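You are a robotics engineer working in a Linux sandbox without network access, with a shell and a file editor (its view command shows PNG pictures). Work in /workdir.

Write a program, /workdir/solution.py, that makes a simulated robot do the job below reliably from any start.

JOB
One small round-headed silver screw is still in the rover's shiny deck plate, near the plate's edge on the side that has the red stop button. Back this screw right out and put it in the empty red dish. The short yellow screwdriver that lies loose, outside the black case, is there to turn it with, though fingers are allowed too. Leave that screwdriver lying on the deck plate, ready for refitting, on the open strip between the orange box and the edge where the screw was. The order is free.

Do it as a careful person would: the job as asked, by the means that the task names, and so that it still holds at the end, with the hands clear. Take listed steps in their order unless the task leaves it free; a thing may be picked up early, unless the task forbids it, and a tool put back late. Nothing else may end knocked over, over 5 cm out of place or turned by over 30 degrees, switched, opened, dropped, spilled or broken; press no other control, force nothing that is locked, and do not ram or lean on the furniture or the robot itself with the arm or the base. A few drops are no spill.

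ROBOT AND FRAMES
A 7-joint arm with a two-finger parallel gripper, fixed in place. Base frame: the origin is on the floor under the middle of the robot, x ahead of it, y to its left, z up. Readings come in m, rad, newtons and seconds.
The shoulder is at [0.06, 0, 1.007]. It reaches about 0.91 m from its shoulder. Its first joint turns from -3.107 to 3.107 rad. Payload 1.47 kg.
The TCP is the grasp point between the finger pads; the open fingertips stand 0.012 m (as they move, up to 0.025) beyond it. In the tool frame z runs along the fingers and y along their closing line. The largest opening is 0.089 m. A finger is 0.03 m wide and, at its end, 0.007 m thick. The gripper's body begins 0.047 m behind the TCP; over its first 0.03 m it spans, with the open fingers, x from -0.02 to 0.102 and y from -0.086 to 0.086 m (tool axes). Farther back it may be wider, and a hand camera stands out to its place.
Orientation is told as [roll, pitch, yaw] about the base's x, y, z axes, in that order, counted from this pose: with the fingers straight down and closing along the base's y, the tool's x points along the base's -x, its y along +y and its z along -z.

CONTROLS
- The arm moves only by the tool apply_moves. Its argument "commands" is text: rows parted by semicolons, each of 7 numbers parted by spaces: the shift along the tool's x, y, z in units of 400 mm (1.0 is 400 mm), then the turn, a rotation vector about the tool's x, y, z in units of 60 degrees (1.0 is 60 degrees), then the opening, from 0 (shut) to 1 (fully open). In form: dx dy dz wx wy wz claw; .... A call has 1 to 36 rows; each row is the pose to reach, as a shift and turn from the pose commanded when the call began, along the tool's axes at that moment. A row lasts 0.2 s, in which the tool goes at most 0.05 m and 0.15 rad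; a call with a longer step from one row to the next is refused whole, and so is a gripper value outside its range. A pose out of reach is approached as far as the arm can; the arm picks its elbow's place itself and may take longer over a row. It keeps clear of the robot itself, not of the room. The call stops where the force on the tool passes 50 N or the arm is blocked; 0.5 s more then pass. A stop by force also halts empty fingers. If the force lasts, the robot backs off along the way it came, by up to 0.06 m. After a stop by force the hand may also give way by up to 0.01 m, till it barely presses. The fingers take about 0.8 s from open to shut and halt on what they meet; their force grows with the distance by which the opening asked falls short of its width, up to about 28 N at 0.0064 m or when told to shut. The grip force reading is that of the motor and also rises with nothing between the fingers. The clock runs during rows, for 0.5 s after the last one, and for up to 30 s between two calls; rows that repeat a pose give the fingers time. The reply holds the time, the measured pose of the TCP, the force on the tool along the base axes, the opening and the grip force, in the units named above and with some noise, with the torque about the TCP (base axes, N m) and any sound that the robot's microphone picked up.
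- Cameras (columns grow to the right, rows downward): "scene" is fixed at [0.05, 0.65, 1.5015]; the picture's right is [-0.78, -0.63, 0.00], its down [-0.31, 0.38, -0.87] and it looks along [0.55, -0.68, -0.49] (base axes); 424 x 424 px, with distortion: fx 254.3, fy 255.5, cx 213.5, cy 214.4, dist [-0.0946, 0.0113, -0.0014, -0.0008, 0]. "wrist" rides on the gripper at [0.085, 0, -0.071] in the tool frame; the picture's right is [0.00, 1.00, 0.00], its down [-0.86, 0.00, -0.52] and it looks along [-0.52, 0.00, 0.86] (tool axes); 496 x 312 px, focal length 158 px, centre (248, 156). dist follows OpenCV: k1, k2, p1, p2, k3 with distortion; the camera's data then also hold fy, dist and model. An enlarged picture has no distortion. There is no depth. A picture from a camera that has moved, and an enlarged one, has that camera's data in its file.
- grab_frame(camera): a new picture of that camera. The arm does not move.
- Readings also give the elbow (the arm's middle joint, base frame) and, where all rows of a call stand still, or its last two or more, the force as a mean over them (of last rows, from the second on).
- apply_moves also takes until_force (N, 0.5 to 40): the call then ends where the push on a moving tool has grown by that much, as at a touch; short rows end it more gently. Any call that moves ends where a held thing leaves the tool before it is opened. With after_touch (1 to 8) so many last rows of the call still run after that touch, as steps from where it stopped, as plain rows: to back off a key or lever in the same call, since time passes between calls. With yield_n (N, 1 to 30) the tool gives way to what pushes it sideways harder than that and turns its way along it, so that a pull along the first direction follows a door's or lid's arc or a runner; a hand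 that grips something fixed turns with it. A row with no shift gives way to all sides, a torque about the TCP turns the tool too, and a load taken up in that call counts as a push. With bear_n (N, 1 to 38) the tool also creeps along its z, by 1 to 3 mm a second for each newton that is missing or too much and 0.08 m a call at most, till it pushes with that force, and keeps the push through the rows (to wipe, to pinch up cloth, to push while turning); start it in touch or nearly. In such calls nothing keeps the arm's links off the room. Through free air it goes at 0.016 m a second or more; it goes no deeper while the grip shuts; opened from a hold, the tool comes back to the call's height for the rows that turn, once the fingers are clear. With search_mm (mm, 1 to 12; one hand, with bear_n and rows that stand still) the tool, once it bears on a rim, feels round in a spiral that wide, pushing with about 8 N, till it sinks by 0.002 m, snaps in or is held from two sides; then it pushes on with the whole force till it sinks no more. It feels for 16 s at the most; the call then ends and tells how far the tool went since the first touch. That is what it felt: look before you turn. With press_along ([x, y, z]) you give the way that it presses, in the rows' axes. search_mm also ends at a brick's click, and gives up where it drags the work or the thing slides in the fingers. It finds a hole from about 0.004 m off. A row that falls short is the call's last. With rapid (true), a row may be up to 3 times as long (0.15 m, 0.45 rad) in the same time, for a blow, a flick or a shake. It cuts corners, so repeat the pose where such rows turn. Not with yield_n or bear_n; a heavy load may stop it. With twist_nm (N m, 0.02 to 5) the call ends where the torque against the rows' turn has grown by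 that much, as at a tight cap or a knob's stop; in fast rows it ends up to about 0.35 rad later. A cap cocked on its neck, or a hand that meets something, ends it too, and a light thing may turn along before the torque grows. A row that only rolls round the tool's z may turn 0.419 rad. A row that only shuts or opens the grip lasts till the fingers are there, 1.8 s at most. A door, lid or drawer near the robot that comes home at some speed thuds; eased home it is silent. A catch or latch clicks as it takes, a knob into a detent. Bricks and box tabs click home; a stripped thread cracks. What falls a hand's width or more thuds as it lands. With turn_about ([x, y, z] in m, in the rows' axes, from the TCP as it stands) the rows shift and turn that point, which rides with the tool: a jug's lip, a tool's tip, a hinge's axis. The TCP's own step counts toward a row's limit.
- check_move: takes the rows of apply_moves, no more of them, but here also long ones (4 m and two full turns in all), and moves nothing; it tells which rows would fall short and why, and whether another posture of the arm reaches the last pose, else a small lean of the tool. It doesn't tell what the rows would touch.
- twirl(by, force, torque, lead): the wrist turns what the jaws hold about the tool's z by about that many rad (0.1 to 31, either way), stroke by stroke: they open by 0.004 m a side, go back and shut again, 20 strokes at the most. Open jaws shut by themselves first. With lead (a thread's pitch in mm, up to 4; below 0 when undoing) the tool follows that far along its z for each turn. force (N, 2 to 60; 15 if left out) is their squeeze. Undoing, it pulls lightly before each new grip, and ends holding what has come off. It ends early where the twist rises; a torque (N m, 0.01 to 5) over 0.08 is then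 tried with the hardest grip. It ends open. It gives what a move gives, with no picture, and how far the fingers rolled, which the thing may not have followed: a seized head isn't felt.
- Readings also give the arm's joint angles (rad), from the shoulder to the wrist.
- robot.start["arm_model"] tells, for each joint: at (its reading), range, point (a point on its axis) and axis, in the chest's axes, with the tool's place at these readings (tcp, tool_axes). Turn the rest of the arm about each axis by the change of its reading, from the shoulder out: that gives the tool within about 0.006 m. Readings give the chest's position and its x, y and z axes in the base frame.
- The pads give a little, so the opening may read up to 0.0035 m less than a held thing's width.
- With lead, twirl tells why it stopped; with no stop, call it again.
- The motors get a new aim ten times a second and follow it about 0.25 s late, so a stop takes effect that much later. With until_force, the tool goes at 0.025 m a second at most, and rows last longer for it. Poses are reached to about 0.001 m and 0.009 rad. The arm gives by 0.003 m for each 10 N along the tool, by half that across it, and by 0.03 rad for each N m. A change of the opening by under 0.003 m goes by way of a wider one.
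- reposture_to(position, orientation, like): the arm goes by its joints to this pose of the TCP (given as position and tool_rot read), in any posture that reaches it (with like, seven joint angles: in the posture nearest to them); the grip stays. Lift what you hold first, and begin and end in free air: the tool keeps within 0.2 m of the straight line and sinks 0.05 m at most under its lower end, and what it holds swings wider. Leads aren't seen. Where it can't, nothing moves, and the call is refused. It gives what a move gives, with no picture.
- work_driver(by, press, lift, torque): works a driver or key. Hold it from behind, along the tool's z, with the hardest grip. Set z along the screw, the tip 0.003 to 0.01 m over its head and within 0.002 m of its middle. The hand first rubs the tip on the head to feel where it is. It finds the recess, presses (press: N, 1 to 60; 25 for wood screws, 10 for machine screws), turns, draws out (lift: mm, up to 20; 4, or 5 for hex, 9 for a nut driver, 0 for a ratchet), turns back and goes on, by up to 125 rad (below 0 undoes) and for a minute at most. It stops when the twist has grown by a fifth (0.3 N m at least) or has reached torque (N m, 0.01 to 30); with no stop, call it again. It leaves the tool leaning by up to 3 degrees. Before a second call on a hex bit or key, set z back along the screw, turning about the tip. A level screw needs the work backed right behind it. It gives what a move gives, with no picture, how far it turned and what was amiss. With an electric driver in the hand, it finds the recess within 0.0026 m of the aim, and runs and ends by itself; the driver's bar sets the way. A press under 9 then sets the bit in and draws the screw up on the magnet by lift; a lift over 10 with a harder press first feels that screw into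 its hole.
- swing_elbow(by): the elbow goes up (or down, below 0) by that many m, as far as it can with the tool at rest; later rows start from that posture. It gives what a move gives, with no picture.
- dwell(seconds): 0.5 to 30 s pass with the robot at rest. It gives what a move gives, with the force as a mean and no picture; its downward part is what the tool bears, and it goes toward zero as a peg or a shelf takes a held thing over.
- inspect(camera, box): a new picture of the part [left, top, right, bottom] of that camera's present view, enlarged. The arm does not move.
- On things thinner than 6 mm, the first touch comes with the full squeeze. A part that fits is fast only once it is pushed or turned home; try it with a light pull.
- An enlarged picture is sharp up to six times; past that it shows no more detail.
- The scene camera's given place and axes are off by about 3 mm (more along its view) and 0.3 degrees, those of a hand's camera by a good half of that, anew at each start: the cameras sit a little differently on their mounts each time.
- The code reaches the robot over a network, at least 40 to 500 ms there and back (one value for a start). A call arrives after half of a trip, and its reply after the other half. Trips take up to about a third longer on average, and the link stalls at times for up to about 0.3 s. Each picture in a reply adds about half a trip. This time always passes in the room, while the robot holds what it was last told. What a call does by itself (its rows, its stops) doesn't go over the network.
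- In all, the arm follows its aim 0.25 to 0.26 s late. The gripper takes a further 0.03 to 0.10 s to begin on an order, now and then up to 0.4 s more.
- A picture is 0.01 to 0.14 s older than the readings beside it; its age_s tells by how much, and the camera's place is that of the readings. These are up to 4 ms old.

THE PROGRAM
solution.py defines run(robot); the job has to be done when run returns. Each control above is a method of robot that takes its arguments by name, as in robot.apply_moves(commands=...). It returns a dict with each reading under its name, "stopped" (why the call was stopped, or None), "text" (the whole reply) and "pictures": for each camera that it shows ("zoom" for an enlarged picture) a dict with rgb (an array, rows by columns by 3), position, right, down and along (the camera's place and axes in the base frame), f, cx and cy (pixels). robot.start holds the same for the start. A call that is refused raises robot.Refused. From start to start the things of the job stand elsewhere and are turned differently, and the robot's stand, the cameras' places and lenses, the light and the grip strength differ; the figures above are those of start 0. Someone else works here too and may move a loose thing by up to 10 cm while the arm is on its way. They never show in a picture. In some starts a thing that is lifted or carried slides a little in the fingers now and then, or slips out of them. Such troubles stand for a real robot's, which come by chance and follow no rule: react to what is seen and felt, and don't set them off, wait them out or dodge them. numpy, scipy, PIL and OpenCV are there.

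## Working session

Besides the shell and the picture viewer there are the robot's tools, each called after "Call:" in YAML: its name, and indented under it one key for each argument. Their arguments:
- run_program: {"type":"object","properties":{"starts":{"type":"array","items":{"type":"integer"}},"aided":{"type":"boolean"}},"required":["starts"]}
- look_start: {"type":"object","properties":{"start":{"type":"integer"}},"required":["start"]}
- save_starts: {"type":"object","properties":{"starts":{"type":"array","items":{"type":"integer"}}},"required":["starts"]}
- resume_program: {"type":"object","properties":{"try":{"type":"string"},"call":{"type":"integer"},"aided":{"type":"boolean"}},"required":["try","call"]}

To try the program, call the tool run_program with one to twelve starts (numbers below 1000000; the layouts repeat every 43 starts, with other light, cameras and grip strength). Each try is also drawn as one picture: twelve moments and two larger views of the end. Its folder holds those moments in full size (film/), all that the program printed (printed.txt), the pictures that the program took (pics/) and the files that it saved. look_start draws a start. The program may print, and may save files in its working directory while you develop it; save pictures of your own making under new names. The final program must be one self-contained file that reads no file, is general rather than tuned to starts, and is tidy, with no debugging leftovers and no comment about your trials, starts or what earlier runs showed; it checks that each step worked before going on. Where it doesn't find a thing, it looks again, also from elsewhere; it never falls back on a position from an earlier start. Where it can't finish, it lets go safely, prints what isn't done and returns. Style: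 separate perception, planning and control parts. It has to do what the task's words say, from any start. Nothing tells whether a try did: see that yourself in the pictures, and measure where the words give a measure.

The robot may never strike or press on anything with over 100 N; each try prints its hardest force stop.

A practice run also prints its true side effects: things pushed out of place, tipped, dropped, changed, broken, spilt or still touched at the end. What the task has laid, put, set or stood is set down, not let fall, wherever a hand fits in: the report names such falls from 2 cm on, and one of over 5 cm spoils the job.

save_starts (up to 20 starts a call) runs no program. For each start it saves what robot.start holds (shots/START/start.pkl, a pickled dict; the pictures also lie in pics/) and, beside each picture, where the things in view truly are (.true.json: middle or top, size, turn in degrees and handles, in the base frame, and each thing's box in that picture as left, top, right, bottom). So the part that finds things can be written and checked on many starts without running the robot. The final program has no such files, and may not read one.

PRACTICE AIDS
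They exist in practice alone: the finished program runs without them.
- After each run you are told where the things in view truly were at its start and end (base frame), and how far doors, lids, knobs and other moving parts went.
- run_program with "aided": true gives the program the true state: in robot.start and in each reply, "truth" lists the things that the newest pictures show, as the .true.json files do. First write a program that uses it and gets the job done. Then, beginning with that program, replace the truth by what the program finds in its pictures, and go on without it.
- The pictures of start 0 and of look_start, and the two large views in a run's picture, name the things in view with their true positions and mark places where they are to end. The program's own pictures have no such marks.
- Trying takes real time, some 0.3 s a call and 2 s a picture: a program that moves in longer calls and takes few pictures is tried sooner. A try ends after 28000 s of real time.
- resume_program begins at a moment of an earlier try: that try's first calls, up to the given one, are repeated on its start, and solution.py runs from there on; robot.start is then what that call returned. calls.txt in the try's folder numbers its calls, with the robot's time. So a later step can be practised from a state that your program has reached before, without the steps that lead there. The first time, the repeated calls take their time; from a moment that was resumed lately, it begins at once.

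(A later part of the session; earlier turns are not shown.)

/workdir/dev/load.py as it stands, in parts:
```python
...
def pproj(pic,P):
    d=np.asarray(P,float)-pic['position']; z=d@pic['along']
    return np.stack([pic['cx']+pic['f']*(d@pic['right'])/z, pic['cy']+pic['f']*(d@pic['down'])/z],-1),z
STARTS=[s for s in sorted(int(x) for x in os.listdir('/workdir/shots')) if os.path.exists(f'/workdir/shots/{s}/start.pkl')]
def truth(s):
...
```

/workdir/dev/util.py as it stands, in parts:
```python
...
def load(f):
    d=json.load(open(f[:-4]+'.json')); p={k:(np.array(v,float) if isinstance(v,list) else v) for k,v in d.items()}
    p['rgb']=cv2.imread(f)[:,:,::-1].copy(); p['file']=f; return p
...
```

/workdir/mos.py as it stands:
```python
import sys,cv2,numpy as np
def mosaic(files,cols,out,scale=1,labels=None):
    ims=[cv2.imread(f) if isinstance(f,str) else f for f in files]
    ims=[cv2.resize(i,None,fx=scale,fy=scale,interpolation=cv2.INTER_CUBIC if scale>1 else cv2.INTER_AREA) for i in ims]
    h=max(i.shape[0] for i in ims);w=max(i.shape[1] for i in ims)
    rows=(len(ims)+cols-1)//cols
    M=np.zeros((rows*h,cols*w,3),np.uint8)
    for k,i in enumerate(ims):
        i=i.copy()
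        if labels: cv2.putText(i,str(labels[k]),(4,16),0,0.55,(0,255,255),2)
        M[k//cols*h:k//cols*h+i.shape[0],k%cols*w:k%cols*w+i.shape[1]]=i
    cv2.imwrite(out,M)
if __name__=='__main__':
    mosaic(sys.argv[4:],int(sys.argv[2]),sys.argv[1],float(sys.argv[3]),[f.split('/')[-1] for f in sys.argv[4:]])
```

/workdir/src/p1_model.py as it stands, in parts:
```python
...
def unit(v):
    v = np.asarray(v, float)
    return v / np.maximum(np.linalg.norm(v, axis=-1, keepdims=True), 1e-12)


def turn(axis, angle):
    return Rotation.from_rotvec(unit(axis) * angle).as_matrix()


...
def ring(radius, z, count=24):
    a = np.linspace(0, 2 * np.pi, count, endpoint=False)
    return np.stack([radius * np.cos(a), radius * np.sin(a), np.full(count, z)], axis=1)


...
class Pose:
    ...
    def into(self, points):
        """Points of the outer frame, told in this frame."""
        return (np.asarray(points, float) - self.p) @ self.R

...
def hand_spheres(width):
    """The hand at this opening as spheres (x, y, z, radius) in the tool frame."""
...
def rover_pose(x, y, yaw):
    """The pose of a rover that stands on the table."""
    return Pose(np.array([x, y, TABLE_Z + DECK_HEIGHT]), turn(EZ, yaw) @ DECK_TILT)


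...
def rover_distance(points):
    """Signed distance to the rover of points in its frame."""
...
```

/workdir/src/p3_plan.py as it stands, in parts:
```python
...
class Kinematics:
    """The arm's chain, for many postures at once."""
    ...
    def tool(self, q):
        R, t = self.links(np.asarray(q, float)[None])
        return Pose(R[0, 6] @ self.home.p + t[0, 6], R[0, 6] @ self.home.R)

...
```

View /workdir/tmp/a.png

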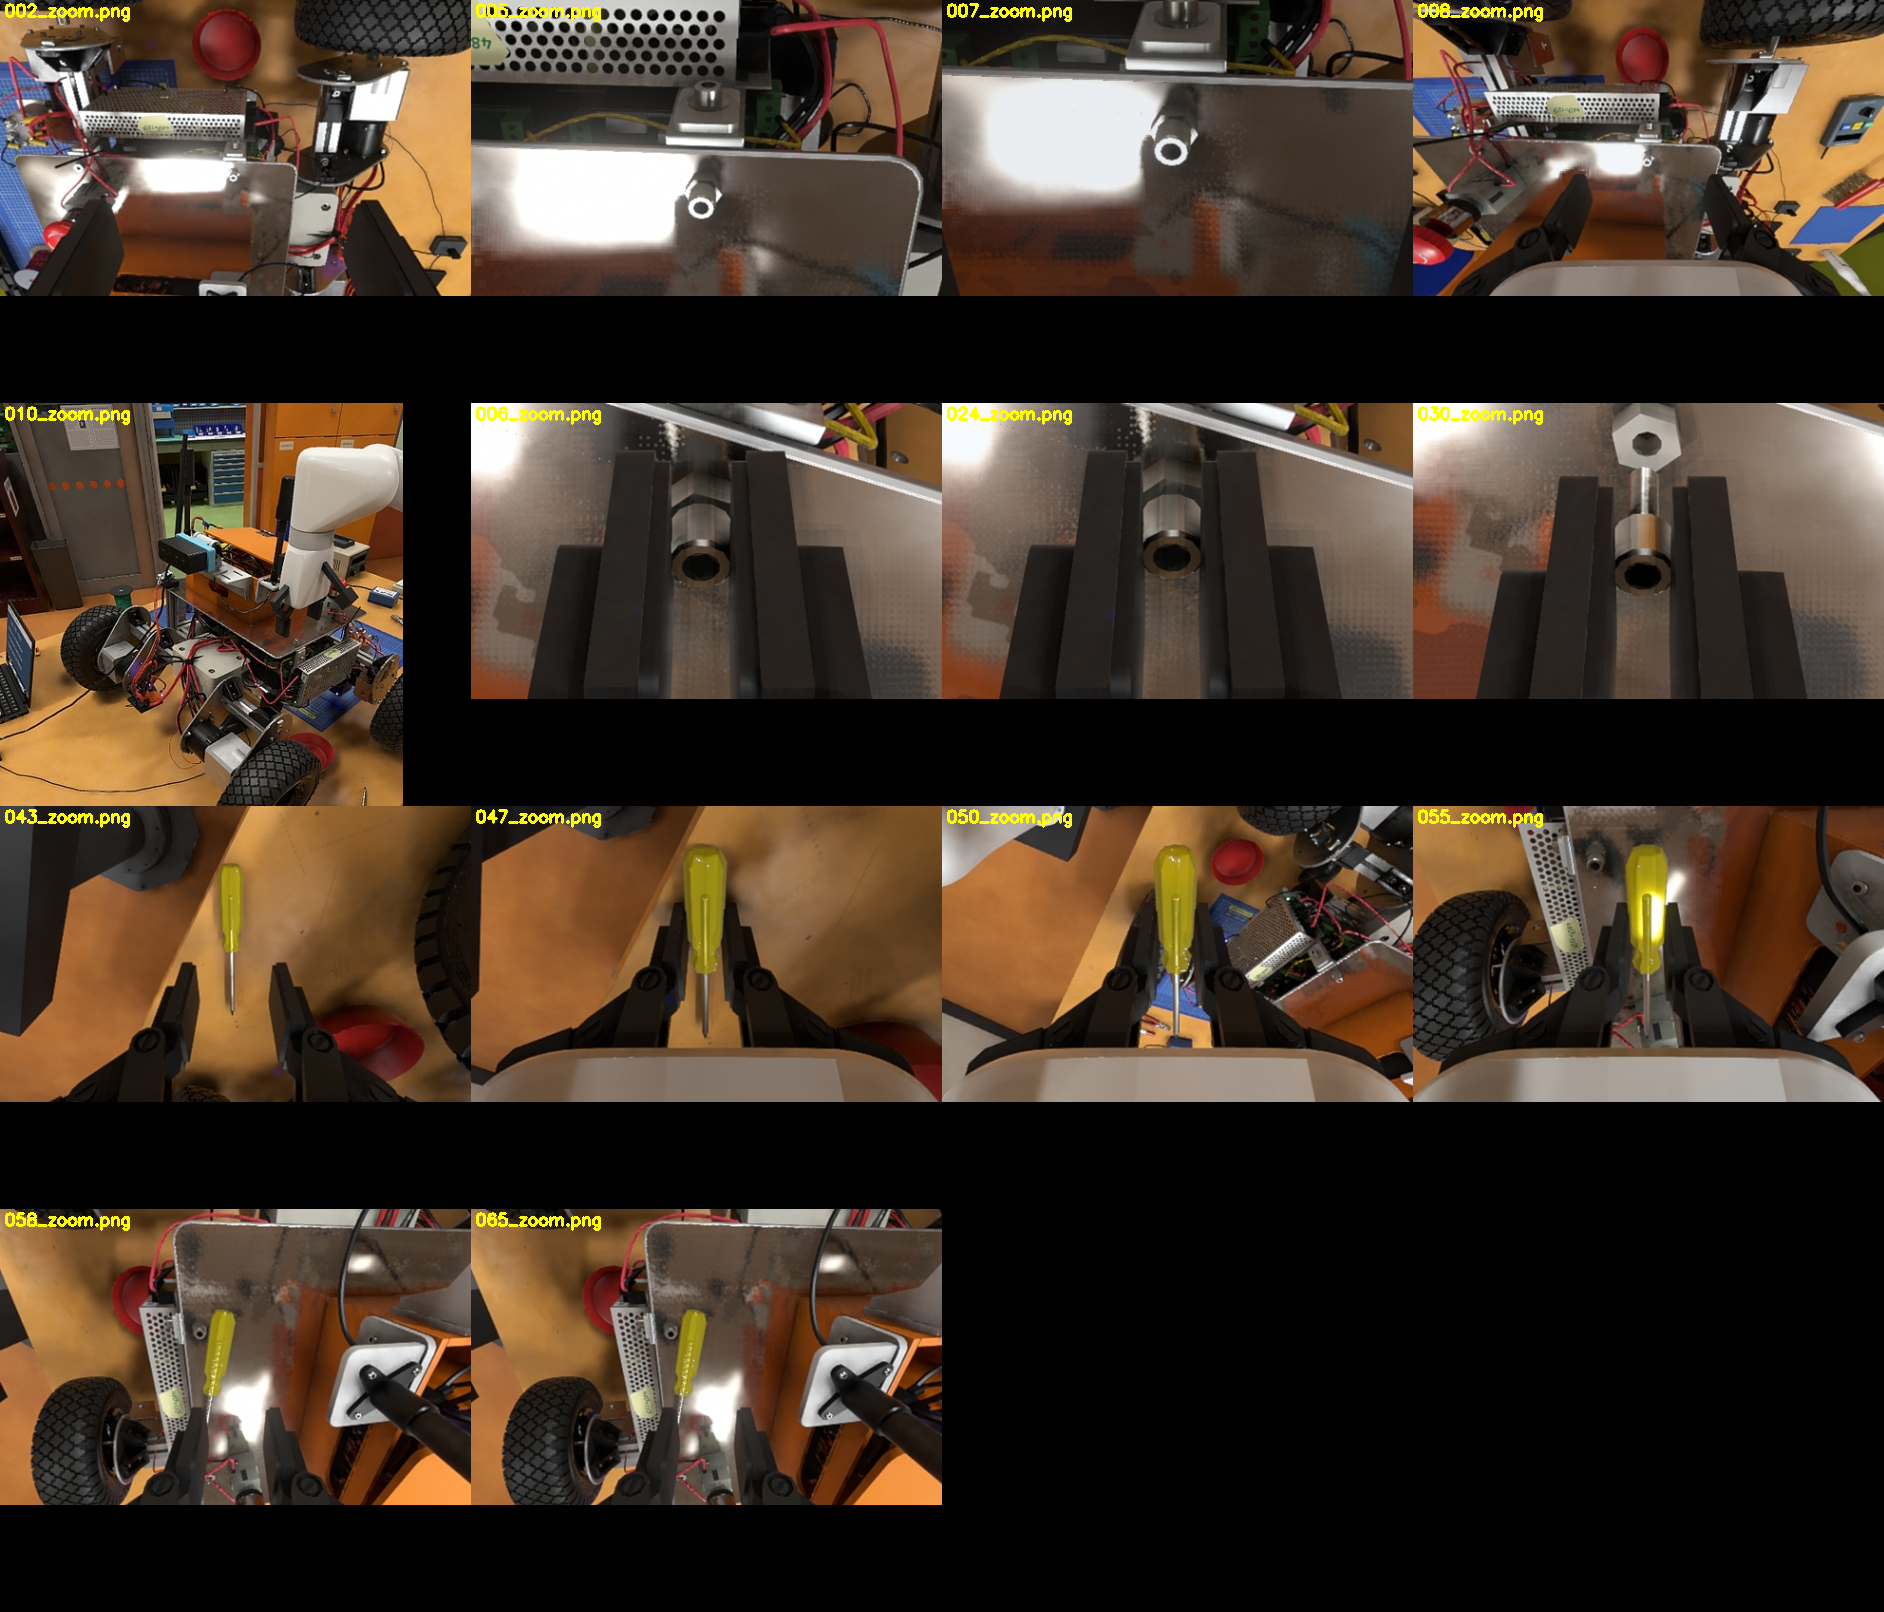

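```bash
cd /workdir; cat > tmp/t.py <<'E'
exec(open('dev/load.py').read())
for s in STARTS:
    st,rov,dish,drv=truth(s); pic=st['pictures']['wrist']; hsv=cv2.cvtColor(pic['rgb'].astype(np.float32)/255,cv2.COLOR_RGB2HSV)
    def at(P):
        uv=pproj(pic,P)[0].round().astype(int); ok=(uv[:,0]>=0)&(uv[:,0]<496)&(uv[:,1]>=0)&(uv[:,1]<312); h=hsv[uv[ok,1],uv[ok,0]].copy(); h[:,0]=(h[:,0]+90)%360-90
        return '%4.0f %.2f %.2f'%tuple(np.median(h,0)) if len(h) else '-'
    up=Pose(rov.p*[1,1,0],turn(EZ,np.arctan2(rov.R[1,0],rov.R[0,0])))
    print('%2d'%s,'drv',at(drv.out([[x,0,0] for x in np.linspace(-0.025,0.015,9)])),'| dish',at(dish.out(ring(0.03,0.02))),'| table',at(up.out([[x,-0.35,0.75] for x in np.linspace(-0.4,0.3,20)])),'| shadow',at(up.out([[x,-0.27,0.75] for x in np.linspace(-0.2,0.1,20)])),'| floor',at(up.out([[x,-0.5,0.75] for x in np.linspace(-0.4,0.3,20)])),'| wheel',at(rov.out(WHEELS[0]+ring(0.09,0)[:,[0,2,1]])),'| mat',at(up.out([[x,0,0.75] for x in np.linspace(0.36,0.42,5)])))
st,rov,dish,drv=truth(1); ims=[]
for s in (1,4,7,15):
    st,rov,dish,drv=truth(s); pic=st['pictures']['scene']; up=Pose(rov.p*[1,1,0],turn(EZ,np.arctan2(rov.R[1,0],rov.R[0,0])))
    K=np.array([[pic['f'],0,pic['cx']],[0,pic['fy'],pic['cy']],[0,0,1]]); K2=K.copy(); K2[1,1]=pic['f']
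    im=cv2.undistort(pic['rgb'][:,:,::-1].copy(),K,pic['dist'],None,K2)
    X,Y=np.meshgrid(np.arange(-1.0,0.8,0.002),np.arange(0.5,-0.5,-0.002)); uv=pproj(pic,up.out(np.stack([X,Y,0*X+0.75],-1)))[0].astype(np.float32)
    o=cv2.remap(im,uv[...,0],uv[...,1],cv2.INTER_CUBIC); o[::50,::4]=255; o[::4,::50]=255; cv2.circle(o,(500,250),5,(0,255,0),-1); ims.append(o)
mosaic(ims,2,'tmp/a.png')
E
python3 tmp/t.py
```

```text
 0 drv   48 0.85 0.68 | dish    4 0.69 0.35 | table   30 0.63 0.81 | shadow   29 0.68 0.68 | floor   23 0.75 0.57 | wheel   27 0.50 0.15 | mat  220 0.36 0.67
 1 drv   52 0.76 0.65 | dish    1 0.75 0.45 | table   33 0.62 0.74 | shadow   32 0.65 0.60 | floor - | wheel   34 0.18 0.13 | mat  215 0.35 0.46
 2 drv   50 0.88 0.67 | dish    5 0.69 0.49 | table   32 0.70 0.78 | shadow   32 0.70 0.69 | floor - | wheel   33 0.20 0.17 | mat  223 0.28 0.60
 3 drv   51 0.59 0.87 | dish   30 0.34 0.24 | table   32 0.66 0.77 | shadow   32 0.67 0.76 | floor   26 0.67 0.70 | wheel   29 0.38 0.12 | mat   31 0.11 0.52
 4 drv   54 0.84 0.64 | dish    3 0.80 0.39 | table   35 0.63 0.81 | shadow   33 0.64 0.67 | floor   26 0.63 0.59 | wheel   36 0.25 0.15 | mat  214 0.41 0.78
 5 drv   50 0.67 0.60 | dish    1 0.74 0.51 | table   31 0.58 0.64 | shadow   31 0.63 0.55 | floor   24 0.67 0.53 | wheel   27 0.19 0.10 | mat  219 0.50 0.68
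 6 drv   53 0.74 0.81 | dish    3 0.81 0.44 | table   34 0.61 0.88 | shadow   34 0.63 0.77 | floor   27 0.62 0.73 | wheel   32 0.26 0.20 | mat  218 0.46 0.87
 7 drv   53 0.79 0.81 | dish    0 0.69 0.70 | table   36 0.52 0.99 | shadow   33 0.59 0.82 | floor   26 0.57 0.72 | wheel   27 0.30 0.18 | mat   28 0.49 0.29
 8 drv   50 0.79 0.62 | dish    3 0.79 0.38 | table   33 0.61 0.69 | shadow   31 0.59 0.59 | floor   25 0.74 0.48 | wheel   30 0.51 0.10 | mat   45 0.07 0.17
 9 drv   51 0.84 0.72 | dish    3 0.81 0.47 | table   32 0.65 0.81 | shadow   30 0.68 0.63 | floor   24 0.69 0.57 | wheel   30 0.38 0.14 | mat  217 0.27 0.72
10 drv   51 0.84 0.68 | dish   25 0.61 0.15 | table   32 0.64 0.76 | shadow   32 0.67 0.71 | floor   25 0.66 0.53 | wheel   35 0.48 0.13 | mat  217 0.48 0.63
11 drv   55 0.76 0.61 | dish   21 0.58 0.25 | table   34 0.57 0.72 | shadow   31 0.55 0.56 | floor   25 0.52 0.40 | wheel   34 0.23 0.12 | mat  219 0.51 0.75
12 drv   52 0.72 0.67 | dish   24 0.74 0.13 | table   33 0.53 0.75 | shadow   32 0.61 0.63 | floor   26 0.74 0.44 | wheel   37 0.38 0.11 | mat  120 0.03 0.22
14 drv   50 0.78 0.73 | dish   17 0.48 0.20 | table   31 0.63 0.85 | shadow   30 0.65 0.69 | floor   23 0.68 0.65 | wheel   26 0.27 0.14 | mat  220 0.46 0.71
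15 drv   49 0.82 0.68 | dish   16 0.56 0.23 | table   31 0.63 0.80 | shadow   29 0.57 0.70 | floor   23 0.70 0.46 | wheel   23 0.52 0.13 | mat  221 0.44 0.64
16 drv   50 0.80 0.82 | dish    1 0.67 0.66 | table   33 0.64 0.93 | shadow   29 0.64 0.71 | floor   26 0.65 0.79 | wheel   25 0.10 0.21 | mat -
17 drv   47 0.86 0.93 | dish    4 0.81 0.68 | table   37 0.58 1.00 | shadow   29 0.71 0.86 | floor   22 0.69 0.71 | wheel   25 0.54 0.24 | mat   27 0.19 0.49
18 drv   51 0.81 0.83 | dish    3 0.76 0.59 | table   33 0.64 0.85 | shadow   32 0.65 0.85 | floor - | wheel   33 0.29 0.20 | mat  249 0.24 0.65
19 drv   50 0.83 0.76 | dish    1 0.59 0.73 | table   32 0.63 0.93 | shadow   29 0.64 0.66 | floor   27 0.67 0.82 | wheel   20 0.16 0.15 | mat -
```

View /workdir/tmp/a.png

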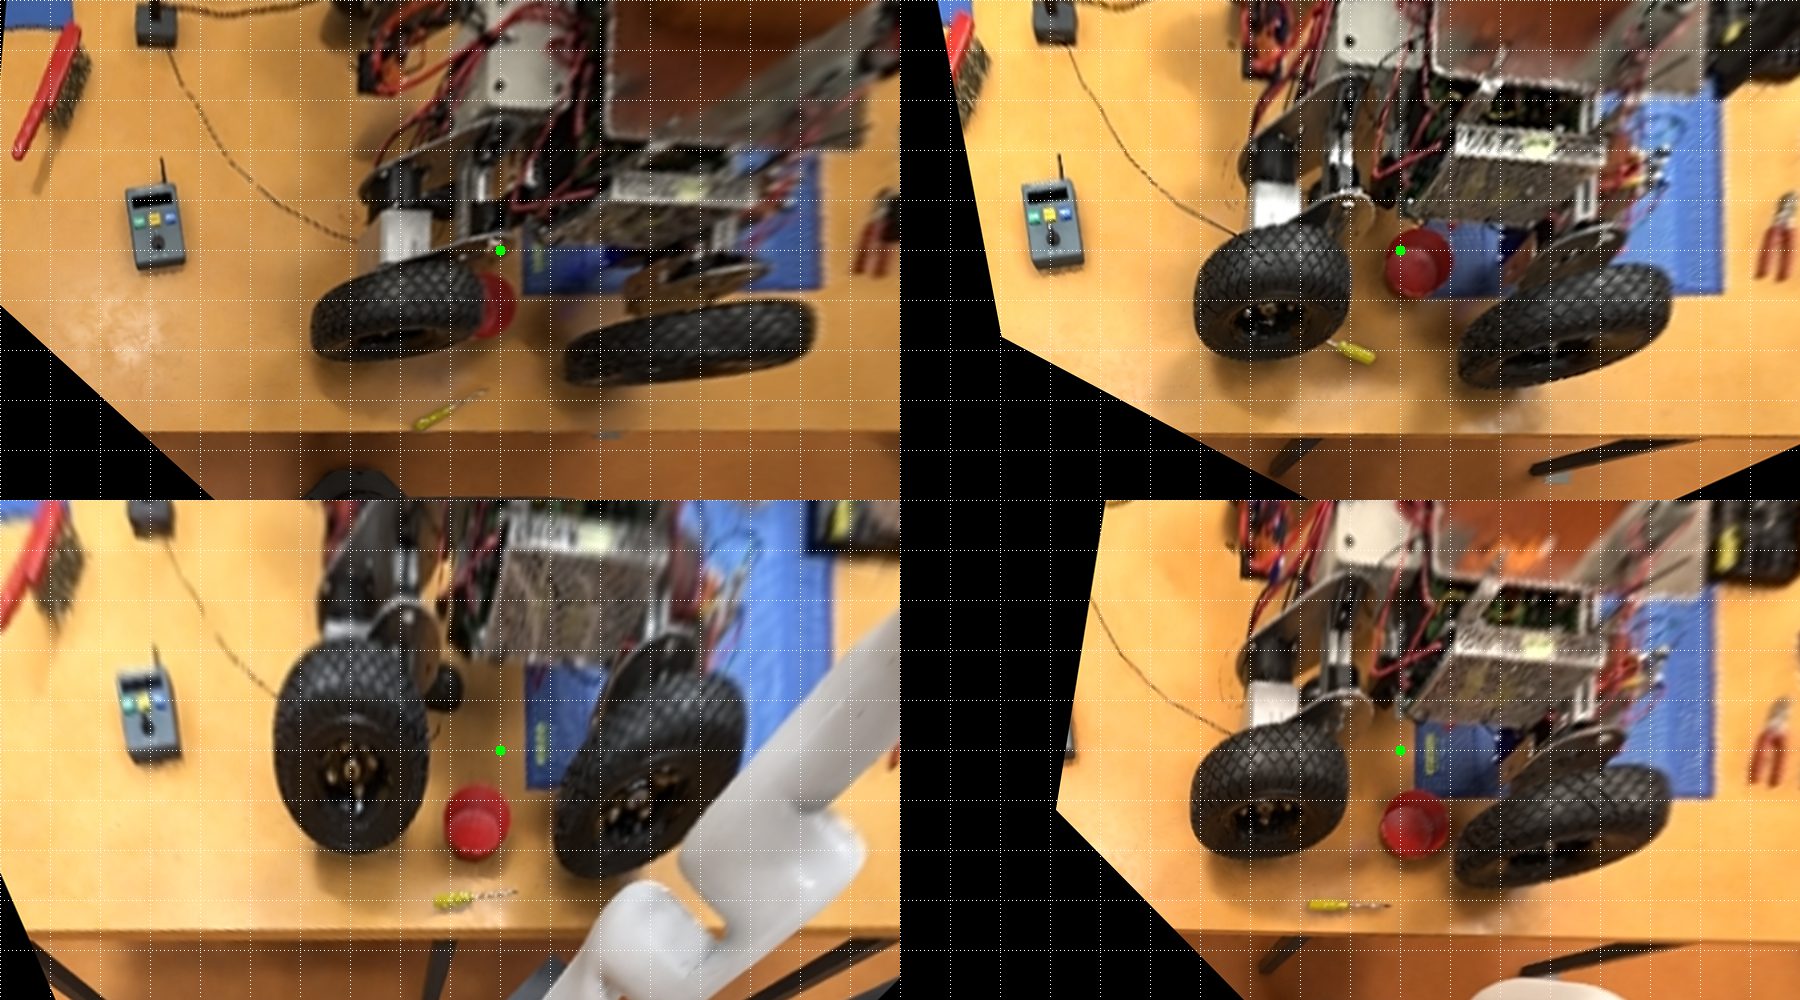

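```bash
cd /workdir; cat > src/p2_see.py <<'E'


# ======================================================================================
# Perception
# ======================================================================================

def ramp(x, zero, one):
    return np.clip((x - zero) / (one - zero), 0, 1)


class View:
    """A picture with its camera, freed of distortion. The hand is given as spheres."""

    def __init__(self, picture, hand):
        self.eye = Pose(np.array(picture["position"], float),
                        np.stack([picture["right"], picture["down"], picture["along"]], axis=1))
        self.f, self.centre = picture["f"], np.array([picture["cx"], picture["cy"]])
        rgb = np.ascontiguousarray(picture["rgb"], np.float32) / 255
        self.shape = rgb.shape[:2]
        if "dist" in picture:
            pinhole = np.array([[self.f, 0, self.centre[0]], [0, self.f, self.centre[1]], [0, 0, 1]])
            lens = pinhole.copy()
            lens[1, 1] = picture.get("fy", self.f)
            rgb = cv2.undistort(rgb, lens, np.array(picture["dist"], float), None, pinhole)
        self.rgb = rgb
        hue, self.saturation, self.value = cv2.split(cv2.cvtColor(cv2.GaussianBlur(rgb, (0, 0), 0.6), cv2.COLOR_RGB2HSV))
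        self.hue = (hue + 90) % 360 - 90
        self.rays = self.ray(np.stack(np.meshgrid(np.arange(self.shape[1]), np.arange(self.shape[0])), axis=-1))
        self.open = np.ones(self.shape, bool)
        for centre, radius in zip(hand[:, :3] - self.eye.p, 1.2 * hand[:, 3]):
            if np.linalg.norm(centre) > 1.5 * radius:
                self.open &= self.rays @ centre < np.sqrt(centre @ centre - radius ** 2)

    def pixel(self, points):
        local = self.eye.into(points)
        return self.centre + self.f * local[..., :2] / np.maximum(local[..., 2:], 1e-3)

    def ray(self, pixels):
        flat = (np.asarray(pixels, float) - self.centre) / self.f
        return unit(flat @ self.eye.R[:, :2].T + self.eye.R[:, 2])

    def on_plane(self, rays, point, normal=EZ):
        """Where these rays meet a plane; those that miss it end far away."""
        reach = np.dot(point - self.eye.p, normal) / np.minimum(rays @ normal, -0.02)
        return self.eye.p + rays * reach[..., None]

    def sample(self, image, points, outside=0.0):
        """The image's values at these points, which are given as rows of points."""
        at = self.pixel(points).astype(np.float32)
        return cv2.remap(image.astype(np.float32), at, None, cv2.INTER_LINEAR, borderValue=(outside,) * 4)

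    def red(self):
        return ramp(np.abs(self.hue), 17, 10) * ramp(self.saturation, 0.25, 0.4) * ramp(self.value, 0.08, 0.14)

    def wood(self):
        return ramp(np.abs(self.hue - 33), 17, 11) * ramp(self.saturation, 0.25, 0.4) * ramp(self.value, 0.2, 0.35)

    def blue(self):
        return ramp(np.abs(self.hue - 220), 35, 20) * ramp(self.saturation, 0.12, 0.25) * ramp(self.value, 0.12, 0.2)

    def yellow(self):
        least = 43 + 8 * ramp(self.value, 0.9, 1.0)
        return ramp(self.hue - least, -2, 2) * (self.hue < 75) * (self.saturation > 0.45) * (self.value > 0.15)

    def past_rover(self, rover, height):
        """Which pixels see down to this height without meeting the rover or the hand."""
        rays = self.rays[1::3, 1::3].reshape(-1, 3)
        ends = np.linalg.norm(self.on_plane(rays, height * EZ) - self.eye.p, axis=1)
        gone, going = np.zeros(len(rays)), np.flatnonzero(ends < 1.6)
        for _ in range(30):
            free = rover_distance(rover.into(self.eye.p + rays[going] * gone[going, None]))
            gone[going] += np.maximum(free, 0.004) * (free > 0)
            going = going[(free > 0) & (gone[going] < ends[going])]
        reached = (gone >= ends).astype(np.uint8).reshape(self.rays[1::3, 1::3].shape[:2])
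        return self.open & (cv2.resize(reached, self.shape[::-1], interpolation=cv2.INTER_NEAREST) > 0)


def blobs(mask, least):
    """The connected parts of a mask that have at least so many pixels, the largest first."""
    count, labels, stats, _ = cv2.connectedComponentsWithStats(mask.astype(np.uint8))
    areas = stats[:, cv2.CC_STAT_AREA]
    return [labels == k for k in sorted(range(1, count), key=lambda k: -areas[k])[:8] if areas[k] >= least]


def disc(radius):
    return cv2.getStructuringElement(cv2.MORPH_ELLIPSE, (2 * max(1, round(radius)) + 1,) * 2)


def see_rover(views, shoulder):
    """The rover's rough pose, and a score of the match from -1 to 1.

    The two near tyres have to be dark, and the table round them has to have the table's colours.
    The side of the deck that has the screw is taken to be within the arm's reach.
    """
    tyre = np.concatenate([ring(0.118, y, 12) for y in (-0.026, 0.026)])[:, [0, 2, 1]]
    tyres = np.concatenate([wheel + tyre for wheel in WHEELS[:2]])
    round_tyres = [[x, y, TABLE_Z] for x, y in (
        *[(x, -0.335) for x in np.linspace(-0.5, 0.45, 14)], *[(x, -0.275) for x in np.linspace(-0.45, 0.0, 8)],
        *[(x, y) for x in (-0.5, -0.13, -0.06, 0.01, 0.38) for y in (-0.23, -0.17)], (-0.55, -0.05), (0.42, 0.0))]
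    upright = rover_pose(0, 0, 0)
    points = np.r_[upright.out(tyres), round_tyres]
    on_tyre = np.arange(len(points)) < len(tyres)
    maps = []
    for view in views:
        dark = ramp(view.value, 0.42, 0.26) * ramp(view.saturation * view.value, 0.22, 0.14)
        maps.append(cv2.GaussianBlur((dark - np.maximum(view.wood(), view.blue())) * view.open, (0, 0), 1.0))

    def score(guesses):
        c, s = np.cos(guesses[:, 2:]), np.sin(guesses[:, 2:])
        x, y = points[:, 0] - guesses[:, :1], points[:, 1] - guesses[:, 1:2]
        at = np.stack([shoulder[0] + c * x - s * y, shoulder[1] + s * x + c * y, points[:, 2] + 0 * x], axis=-1)
        seen = sum(view.sample(image, at) for view, image in zip(views, maps)) / len(views)
        return (seen[:, on_tyre].mean(1) - seen[:, ~on_tyre].mean(1)) / 2

    def grid(*ranges):
        return np.stack(np.meshgrid(*ranges, indexing="ij"), axis=-1).reshape(-1, 3)

    guesses = grid(np.arange(-0.6, 0.6, 0.03), np.arange(-0.9, -0.42, 0.03), np.radians(np.arange(0, 360, 4)))
    scores = np.concatenate([score(part) for part in np.array_split(guesses, 8)])
    near = grid(*[np.linspace(-1, 1, 11)] * 3) * [0.03, 0.03, 0.07]
    guesses = (guesses[np.argsort(-scores)[:12], None] + near).reshape(-1, 3)
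    scores = score(guesses)
    x, y, yaw = guesses[np.argmax(scores)]
    origin = shoulder - turn(EZ, yaw) @ [x, y, 0]
    return rover_pose(origin[0], origin[1], yaw), scores.max()


def see_button(view, rover):
    """The ray toward the middle of the stop button's red cap, or None."""
    expected = rover.out(BUTTON)
    scale = view.f / np.linalg.norm(expected - view.eye.p)
    red = ((view.red() > 0.5) & view.open).astype(np.uint8)
    outlines = cv2.findContours(cv2.morphologyEx(red, cv2.MORPH_CLOSE, disc(0.001 * scale)),
                                cv2.RETR_EXTERNAL, cv2.CHAIN_APPROX_SIMPLE)[0]
    solid = cv2.morphologyEx(cv2.drawContours(red, outlines, -1, 1, -1), cv2.MORPH_OPEN, disc(0.006 * scale))
    for blob in blobs(solid, 50):
        cap = rover.into(view.on_plane(view.rays[blob], expected, rover.R[:, 2]))[:, :2].astype(np.float32)
        centre, radius = cv2.minEnclosingCircle(cap)
        if 0.75 < radius / BUTTON_RADIUS < 1.3 and np.linalg.norm(centre - BUTTON[:2]) < 0.07:
            return unit(rover.out([*centre, BUTTON[2]]) - view.eye.p)
    return None


def see_screw_heads(view, near, reach):
    """Rays toward the likeliest screw heads within reach of the pose near, with their contrast.

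    A head is a dark round recess with a lighter ring all round it.
    """
    cell, recess = 0.00015, 0.0026
    side = np.arange(-reach - SCREW_HEAD, reach + SCREW_HEAD, cell)
    plane = np.stack([*np.meshgrid(side, side), np.zeros((len(side),) * 2)], axis=-1)
    light = view.sample(np.log(view.rgb.mean(2) + 0.04), near.out(plane))
    x, y = np.meshgrid(*[np.arange(-30, 31) * cell] * 2)
    radius, sector = np.hypot(x, y), (np.arctan2(y, x) / (np.pi / 4)).astype(int, copy=False)
    sector = np.floor(np.arctan2(y, x) / (np.pi / 4)) % 8

    def mean_over(mask):
        return cv2.filter2D(light, -1, (mask / mask.sum()).astype(np.float32))

    inside, rim = np.abs(radius - recess + 0.0007) < 0.0005, np.abs(radius - recess - 0.0006) < 0.0005
    steps = np.array([mean_over(rim & (sector == k)) - mean_over(inside & (sector == k)) for k in range(8)])
    contrast = np.sqrt(np.maximum(steps, 0)).mean(0) ** 2 * (steps.min(0) > 0)
    contrast *= (np.hypot(plane[..., 0], plane[..., 1]) < reach) & (view.sample(view.open, near.out(plane)) > 0.5)
    heads = []
    for blob in blobs((contrast > 0.12) & (contrast >= 0.9 * cv2.dilate(contrast, disc(15))), 1):
        heads.append((unit(near.out(plane[blob].mean(0)) - view.eye.p), contrast[blob].max()))
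    return sorted(heads, key=lambda head: -head[1])[:4]


def triangulate(eyes, rays):
    """The point nearest to the rays, and how far it is from the farthest of them."""
    across = np.eye(3) - np.einsum("ia,ib->iab", rays, rays)
    point = np.linalg.solve(across.sum(0), np.einsum("iab,ib->a", across, eyes))
    return point, np.linalg.norm(np.einsum("iab,ib->ia", across, point - np.array(eyes)), axis=1).max()


def match_screw(first, second, rover):
    """The top of the screw from two sightings (eye, heads), or None if they do not agree on one."""
    best, top = 0, None
    for ray_a, contrast_a in first[1]:
        for ray_b, contrast_b in second[1]:
            point, miss = triangulate([first[0], second[0]], [ray_a, ray_b])
            if miss < 0.001 and abs(rover.into(point)[2] - SCREW_TOP[2]) < 0.016 and contrast_a * contrast_b > best:
                best, top = contrast_a * contrast_b, point
    return top


def rover_through(screw_top, button_eye, button_ray):
    """The pose of the rover that has its screw here and its stop button on this ray."""
    screw, button = DECK_TILT @ SCREW_TOP, DECK_TILT @ BUTTON
    seen = button_eye + button_ray * (screw_top[2] + (button - screw)[2] - button_eye[2]) / button_ray[2]
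    heading = turn(EZ, np.arctan2(*(seen - screw_top)[1::-1]) - np.arctan2(*(button - screw)[1::-1]))
    return Pose(screw_top - heading @ screw, heading @ DECK_TILT)


def axis_from_turned_sightings(points, tools, up):
    """The true place of a point that was seen twice, with the hand turned about its own z.

    An error in the camera's mounting turns along with the hand, and so drops out.
    """
    rows = np.block([[np.eye(3), tool.R[:, :2]] for tool in tools] + [[up[None], np.zeros((1, 2))]])
    return np.linalg.lstsq(rows, np.r_[np.concatenate(points), up @ points[0]], rcond=None)[0][:3]


def dish_outline(view, dish):
    """How much of each pixel the dish covers at this pose."""
    corners = view.pixel(dish.out(np.r_[ring(DISH_RIM, DISH_HEIGHT, 32), ring(DISH_FOOT, 0, 32)]))
    hull = cv2.convexHull(np.round(np.clip(corners, -2000, 2000) * 16).astype(np.int32))
    return cv2.fillConvexPoly(np.zeros(view.shape, np.uint8), hull, 255, cv2.LINE_AA, 4) / np.float32(255)


def see_dish(view, rover):
    """The dish's pose and the share of it that is in sight, or None."""
    free = view.past_rover(rover, TABLE_Z + DISH_HEIGHT)
    red = view.red() * free
    evidence = red - np.maximum(view.wood(), view.blue()) * free - 0.05
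    best = None
    for blob in blobs(cv2.morphologyEx((red > 0.5).astype(np.uint8), cv2.MORPH_OPEN, disc(2)), 40)[:4]:
        def standing(xy):
            return Pose(np.r_[xy, TABLE_Z], np.eye(3))

        def misfit(xy):
            return -np.vdot(dish_outline(view, standing(xy)), evidence)

        guess = view.on_plane(unit(view.rays[blob].mean(0)), (TABLE_Z + DISH_HEIGHT / 2) * EZ)[:2]
        guess = min(guess + np.r_[ring(0, 0, 1), ring(0.02, 0, 6), ring(0.045, 0, 10)][:, :2], key=misfit)
        fit = minimize(misfit, guess, method="Nelder-Mead",
                       options=dict(initial_simplex=guess + 0.01 * np.eye(3)[:, :2], xatol=3e-4, fatol=1e9))
        dish = standing(fit.x)
        outline = dish_outline(view, dish)
        share = -fit.fun / max(outline.sum(), 1)
        if share > 0.15 and np.vdot(outline, red) > 0.6 * np.vdot(outline, free) and (best is None or share > best[1]):
            best = dish, share
    return best


def see_driver(view, free, surface):
    """The pose of the loose screwdriver on a surface (a pose whose z is its normal), or None.

    Only pixels marked as free count. The handle is a yellow bar of the right size; the shaft
    is a thin line that stands out from the surface at one of its ends.
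    """
    up = surface.R[:, 2]
    yellow = cv2.morphologyEx(((view.yellow() > 0.5) & free).astype(np.uint8), cv2.MORPH_CLOSE, disc(2))
    best, found = 0, None
    for blob in blobs(yellow, 25):
        spots = surface.into(view.on_plane(view.rays[blob], surface.p + HANDLE_RADIUS * up, up))
        axes = np.linalg.eigh(np.cov(spots[:, :2].T))[1]
        low, high = np.percentile(spots[:, :2] @ axes, [0.5, 99.5], axis=0)
        (width, length), middle = high - low, np.r_[axes @ (low + high) / 2, HANDLE_RADIUS]
        if not (0.012 < width < 0.036 and 0.058 < length < 0.095):
            continue
        angles = np.arctan2(axes[1, 1], axes[0, 1]) + np.add.outer([0, np.pi], np.linspace(-0.15, 0.15, 21)).ravel()
        poses = [Pose(surface.out(middle), surface.R @ turn(EZ, angle)) for angle in angles]
        shaft = np.outer(HANDLE_LENGTH / 2 + np.linspace(0.1, 0.9, 20) * SHAFT_LENGTH, EX)
        lines = [np.array([pose.out(shaft + aside * EY) for pose in poses]) for aside in (0, -0.006, 0.006)]
        on, left, right = (view.sample(np.dstack([view.saturation, view.value]), line) for line in lines)
        stands_out = np.maximum((on - left) * (on - right), 0).sum(-1) ** 0.5
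        shafts = (stands_out * (view.sample(free, lines[0]) > 0.9)).mean(1)
        around = cv2.dilate(blob.astype(np.uint8), disc(4)).astype(bool) & ~blob
        merit = min(shafts.max(), 0.15) * np.median(view.saturation[blob]) ** 3 * np.median(view.value[around])
        if shafts.max() > 0.03 and np.median(view.saturation[blob]) > 0.55 and merit > best:
            best, found = merit, poses[np.argmax(shafts)]
    return found
E
sed -i '/radius, sector = np.hypot/c\    radius = np.hypot(x, y)' src/p2_see.py
cat >> dev/load.py <<'E'
def hand_at(r):
    P=Pose(np.array(r['position']),Rotation.from_euler('xyz',r['tool_rot']).as_matrix()@FINGERS_DOWN); h=hand_spheres(r['width']); return np.c_[P.out(h[:,:3]),h[:,3]]
def yaw_of(P): return np.degrees(np.arctan2(P.R[1,0],P.R[0,0]))
def dyaw(a,b): return (yaw_of(a)-yaw_of(b)+180)%360-180
E
cat > tmp/t.py <<'E'
exec(open('dev/load.py').read())
TABLE=Pose(TABLE_Z*EZ,np.eye(3))
for s in STARTS:
    st,rov,dish,drv=truth(s); kin=Kinematics(st); t=time.time()
    V=[View(st['pictures'][c],hand_at(st)) for c in ('wrist','scene')]
    R,sc=see_rover(V,kin.points[0]); out='%2d rover %s %5.1f sc %.2f t %.1f'%(s,(rov.into(R.p)*1000).round()[:2],dyaw(R,rov),sc,time.time()-t)
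    for v in V:
        t=time.time(); D=see_dish(v,rov); out+=' | dish '+('None' if D is None else '%s %.2f'%(((D[0].p-dish.p)*1000).round()[:2],D[1]))
        D=see_driver(v,v.past_rover(rov,0.77),TABLE); out+=' drv '+('None' if D is None else '%s %.0f'%((drv.into(D.p)*1000).round()[:2],dyaw(D,drv)))+' t %.1f'%(time.time()-t)
    print(out,flush=True)
E
OMP_NUM_THREADS=1 python3 tmp/t.py
```

```text
 0 rover [-1.  4.]  -0.4 sc 0.84 t 1.6 | dish [ 1. -4.] 0.73 drv [-0.  0.] -1 t 0.4 | dish [10. -2.] 0.76 drv [-1.  5.] -1 t 0.2
 1 rover [3. 6.]   0.4 sc 0.81 t 1.3 | dish [-3. -3.] 0.81 drv [ 3. -2.] -0 t 0.4 | dish [3. 6.] 0.24 drv [2. 4.] 1 t 0.3
 2 rover [-1.  1.]  -0.4 sc 0.79 t 1.2 | dish [  -47. -1125.] 0.44 drv [-1. -3.] 0 t 0.5 | dish None drv None t 0.2
 3 rover [-3.  9.]   0.0 sc 0.80 t 1.2 | dish None drv [-1.  2.] -1 t 0.4 | dish [-4. 39.] 0.59 drv None t 0.1
 4 rover [2. 0.]  -0.4 sc 0.82 t 1.2 | dish [-1. -6.] 0.71 drv [-2.  1.] -0 t 0.5 | dish [ 4. -4.] 0.77 drv None t 0.3
 5 rover [4. 9.]   0.4 sc 0.76 t 1.2 | dish [-4.  0.] 0.78 drv [3. 3.] -0 t 0.3 | dish [12. -8.] 0.85 drv [-10.  -8.] -0 t 0.3
 6 rover [ 4. -0.]  -0.2 sc 0.71 t 1.3 | dish [-1. -1.] 0.81 drv [2. 1.] -0 t 0.3 | dish [  6. -13.] 0.70 drv None t 0.1
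 7 rover [5. 7.]   0.6 sc 0.67 t 1.2 | dish [-5. -1.] 0.89 drv [ 5. -1.] 0 t 0.3 | dish [  9. -14.] 0.77 drv [ 3. 12.] -3 t 0.2
 8 rover [3. 4.]   0.4 sc 0.86 t 1.2 | dish [ 2. -6.] 0.58 drv [ 2. -2.] 0 t 0.3 | dish [ 2. -4.] 0.45 drv [-0. -3.] -0 t 0.3
 9 rover [ 4. -2.]  -0.6 sc 0.56 t 1.3 | dish [-1. -7.] 0.74 drv [4. 1.] 0 t 0.3 | dish [3. 2.] 0.89 drv None t 0.4
10 rover [-0.  1.]   0.2 sc 0.69 t 1.2 | dish None drv [-0. -3.] -0 t 0.3 | dish None drv [2. 5.] -0 t 0.4
11 rover [5. 0.]  -0.4 sc 0.80 t 1.3 | dish None drv [ 5. -1.] 1 t 0.4 | dish None drv [-9. -7.] 1 t 0.2
12 rover [14.  1.]   1.2 sc 0.83 t 1.3 | dish None drv [ 1. -1.] 0 t 0.2 | dish None drv [ 9. -1.] -0 t 0.3
14 rover [5. 9.]   0.4 sc 0.76 t 1.2 | dish None drv [2. 3.] 0 t 0.4 | dish [ 16. -32.] 0.41 drv None t 0.2
15 rover [-5.  6.]  -0.6 sc 0.81 t 1.3 | dish [-4. -6.] 0.26 drv [ 1. -2.] -0 t 0.3 | dish [3. 3.] 0.83 drv [-5.  0.] 0 t 0.2
16 rover [6. 2.]  -0.8 sc 0.63 t 1.5 | dish [-5. -0.] 0.85 drv [4. 2.] -1 t 0.4 | dish [ 2. -7.] 0.72 drv None t 0.1
17 rover [13.  6.]  -0.4 sc 0.62 t 1.6 | dish [-3. -3.] 0.76 drv None t 0.4 | dish [  9. -13.] 0.79 drv None t 0.4
18 rover [3. 2.]   0.4 sc 0.72 t 1.5 | dish [-0. -2.] 0.83 drv [-1.  0.] 1 t 0.5 | dish [1. 3.] 0.48 drv [-1. -2.] -0 t 0.3
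19 rover [-1.  8.]   0.0 sc 0.64 t 1.4 | dish [-1.  0.] 0.76 drv [-2.  0.] -0 t 0.4 | dish [ -8. -21.] 0.73 drv None t 0.1
```

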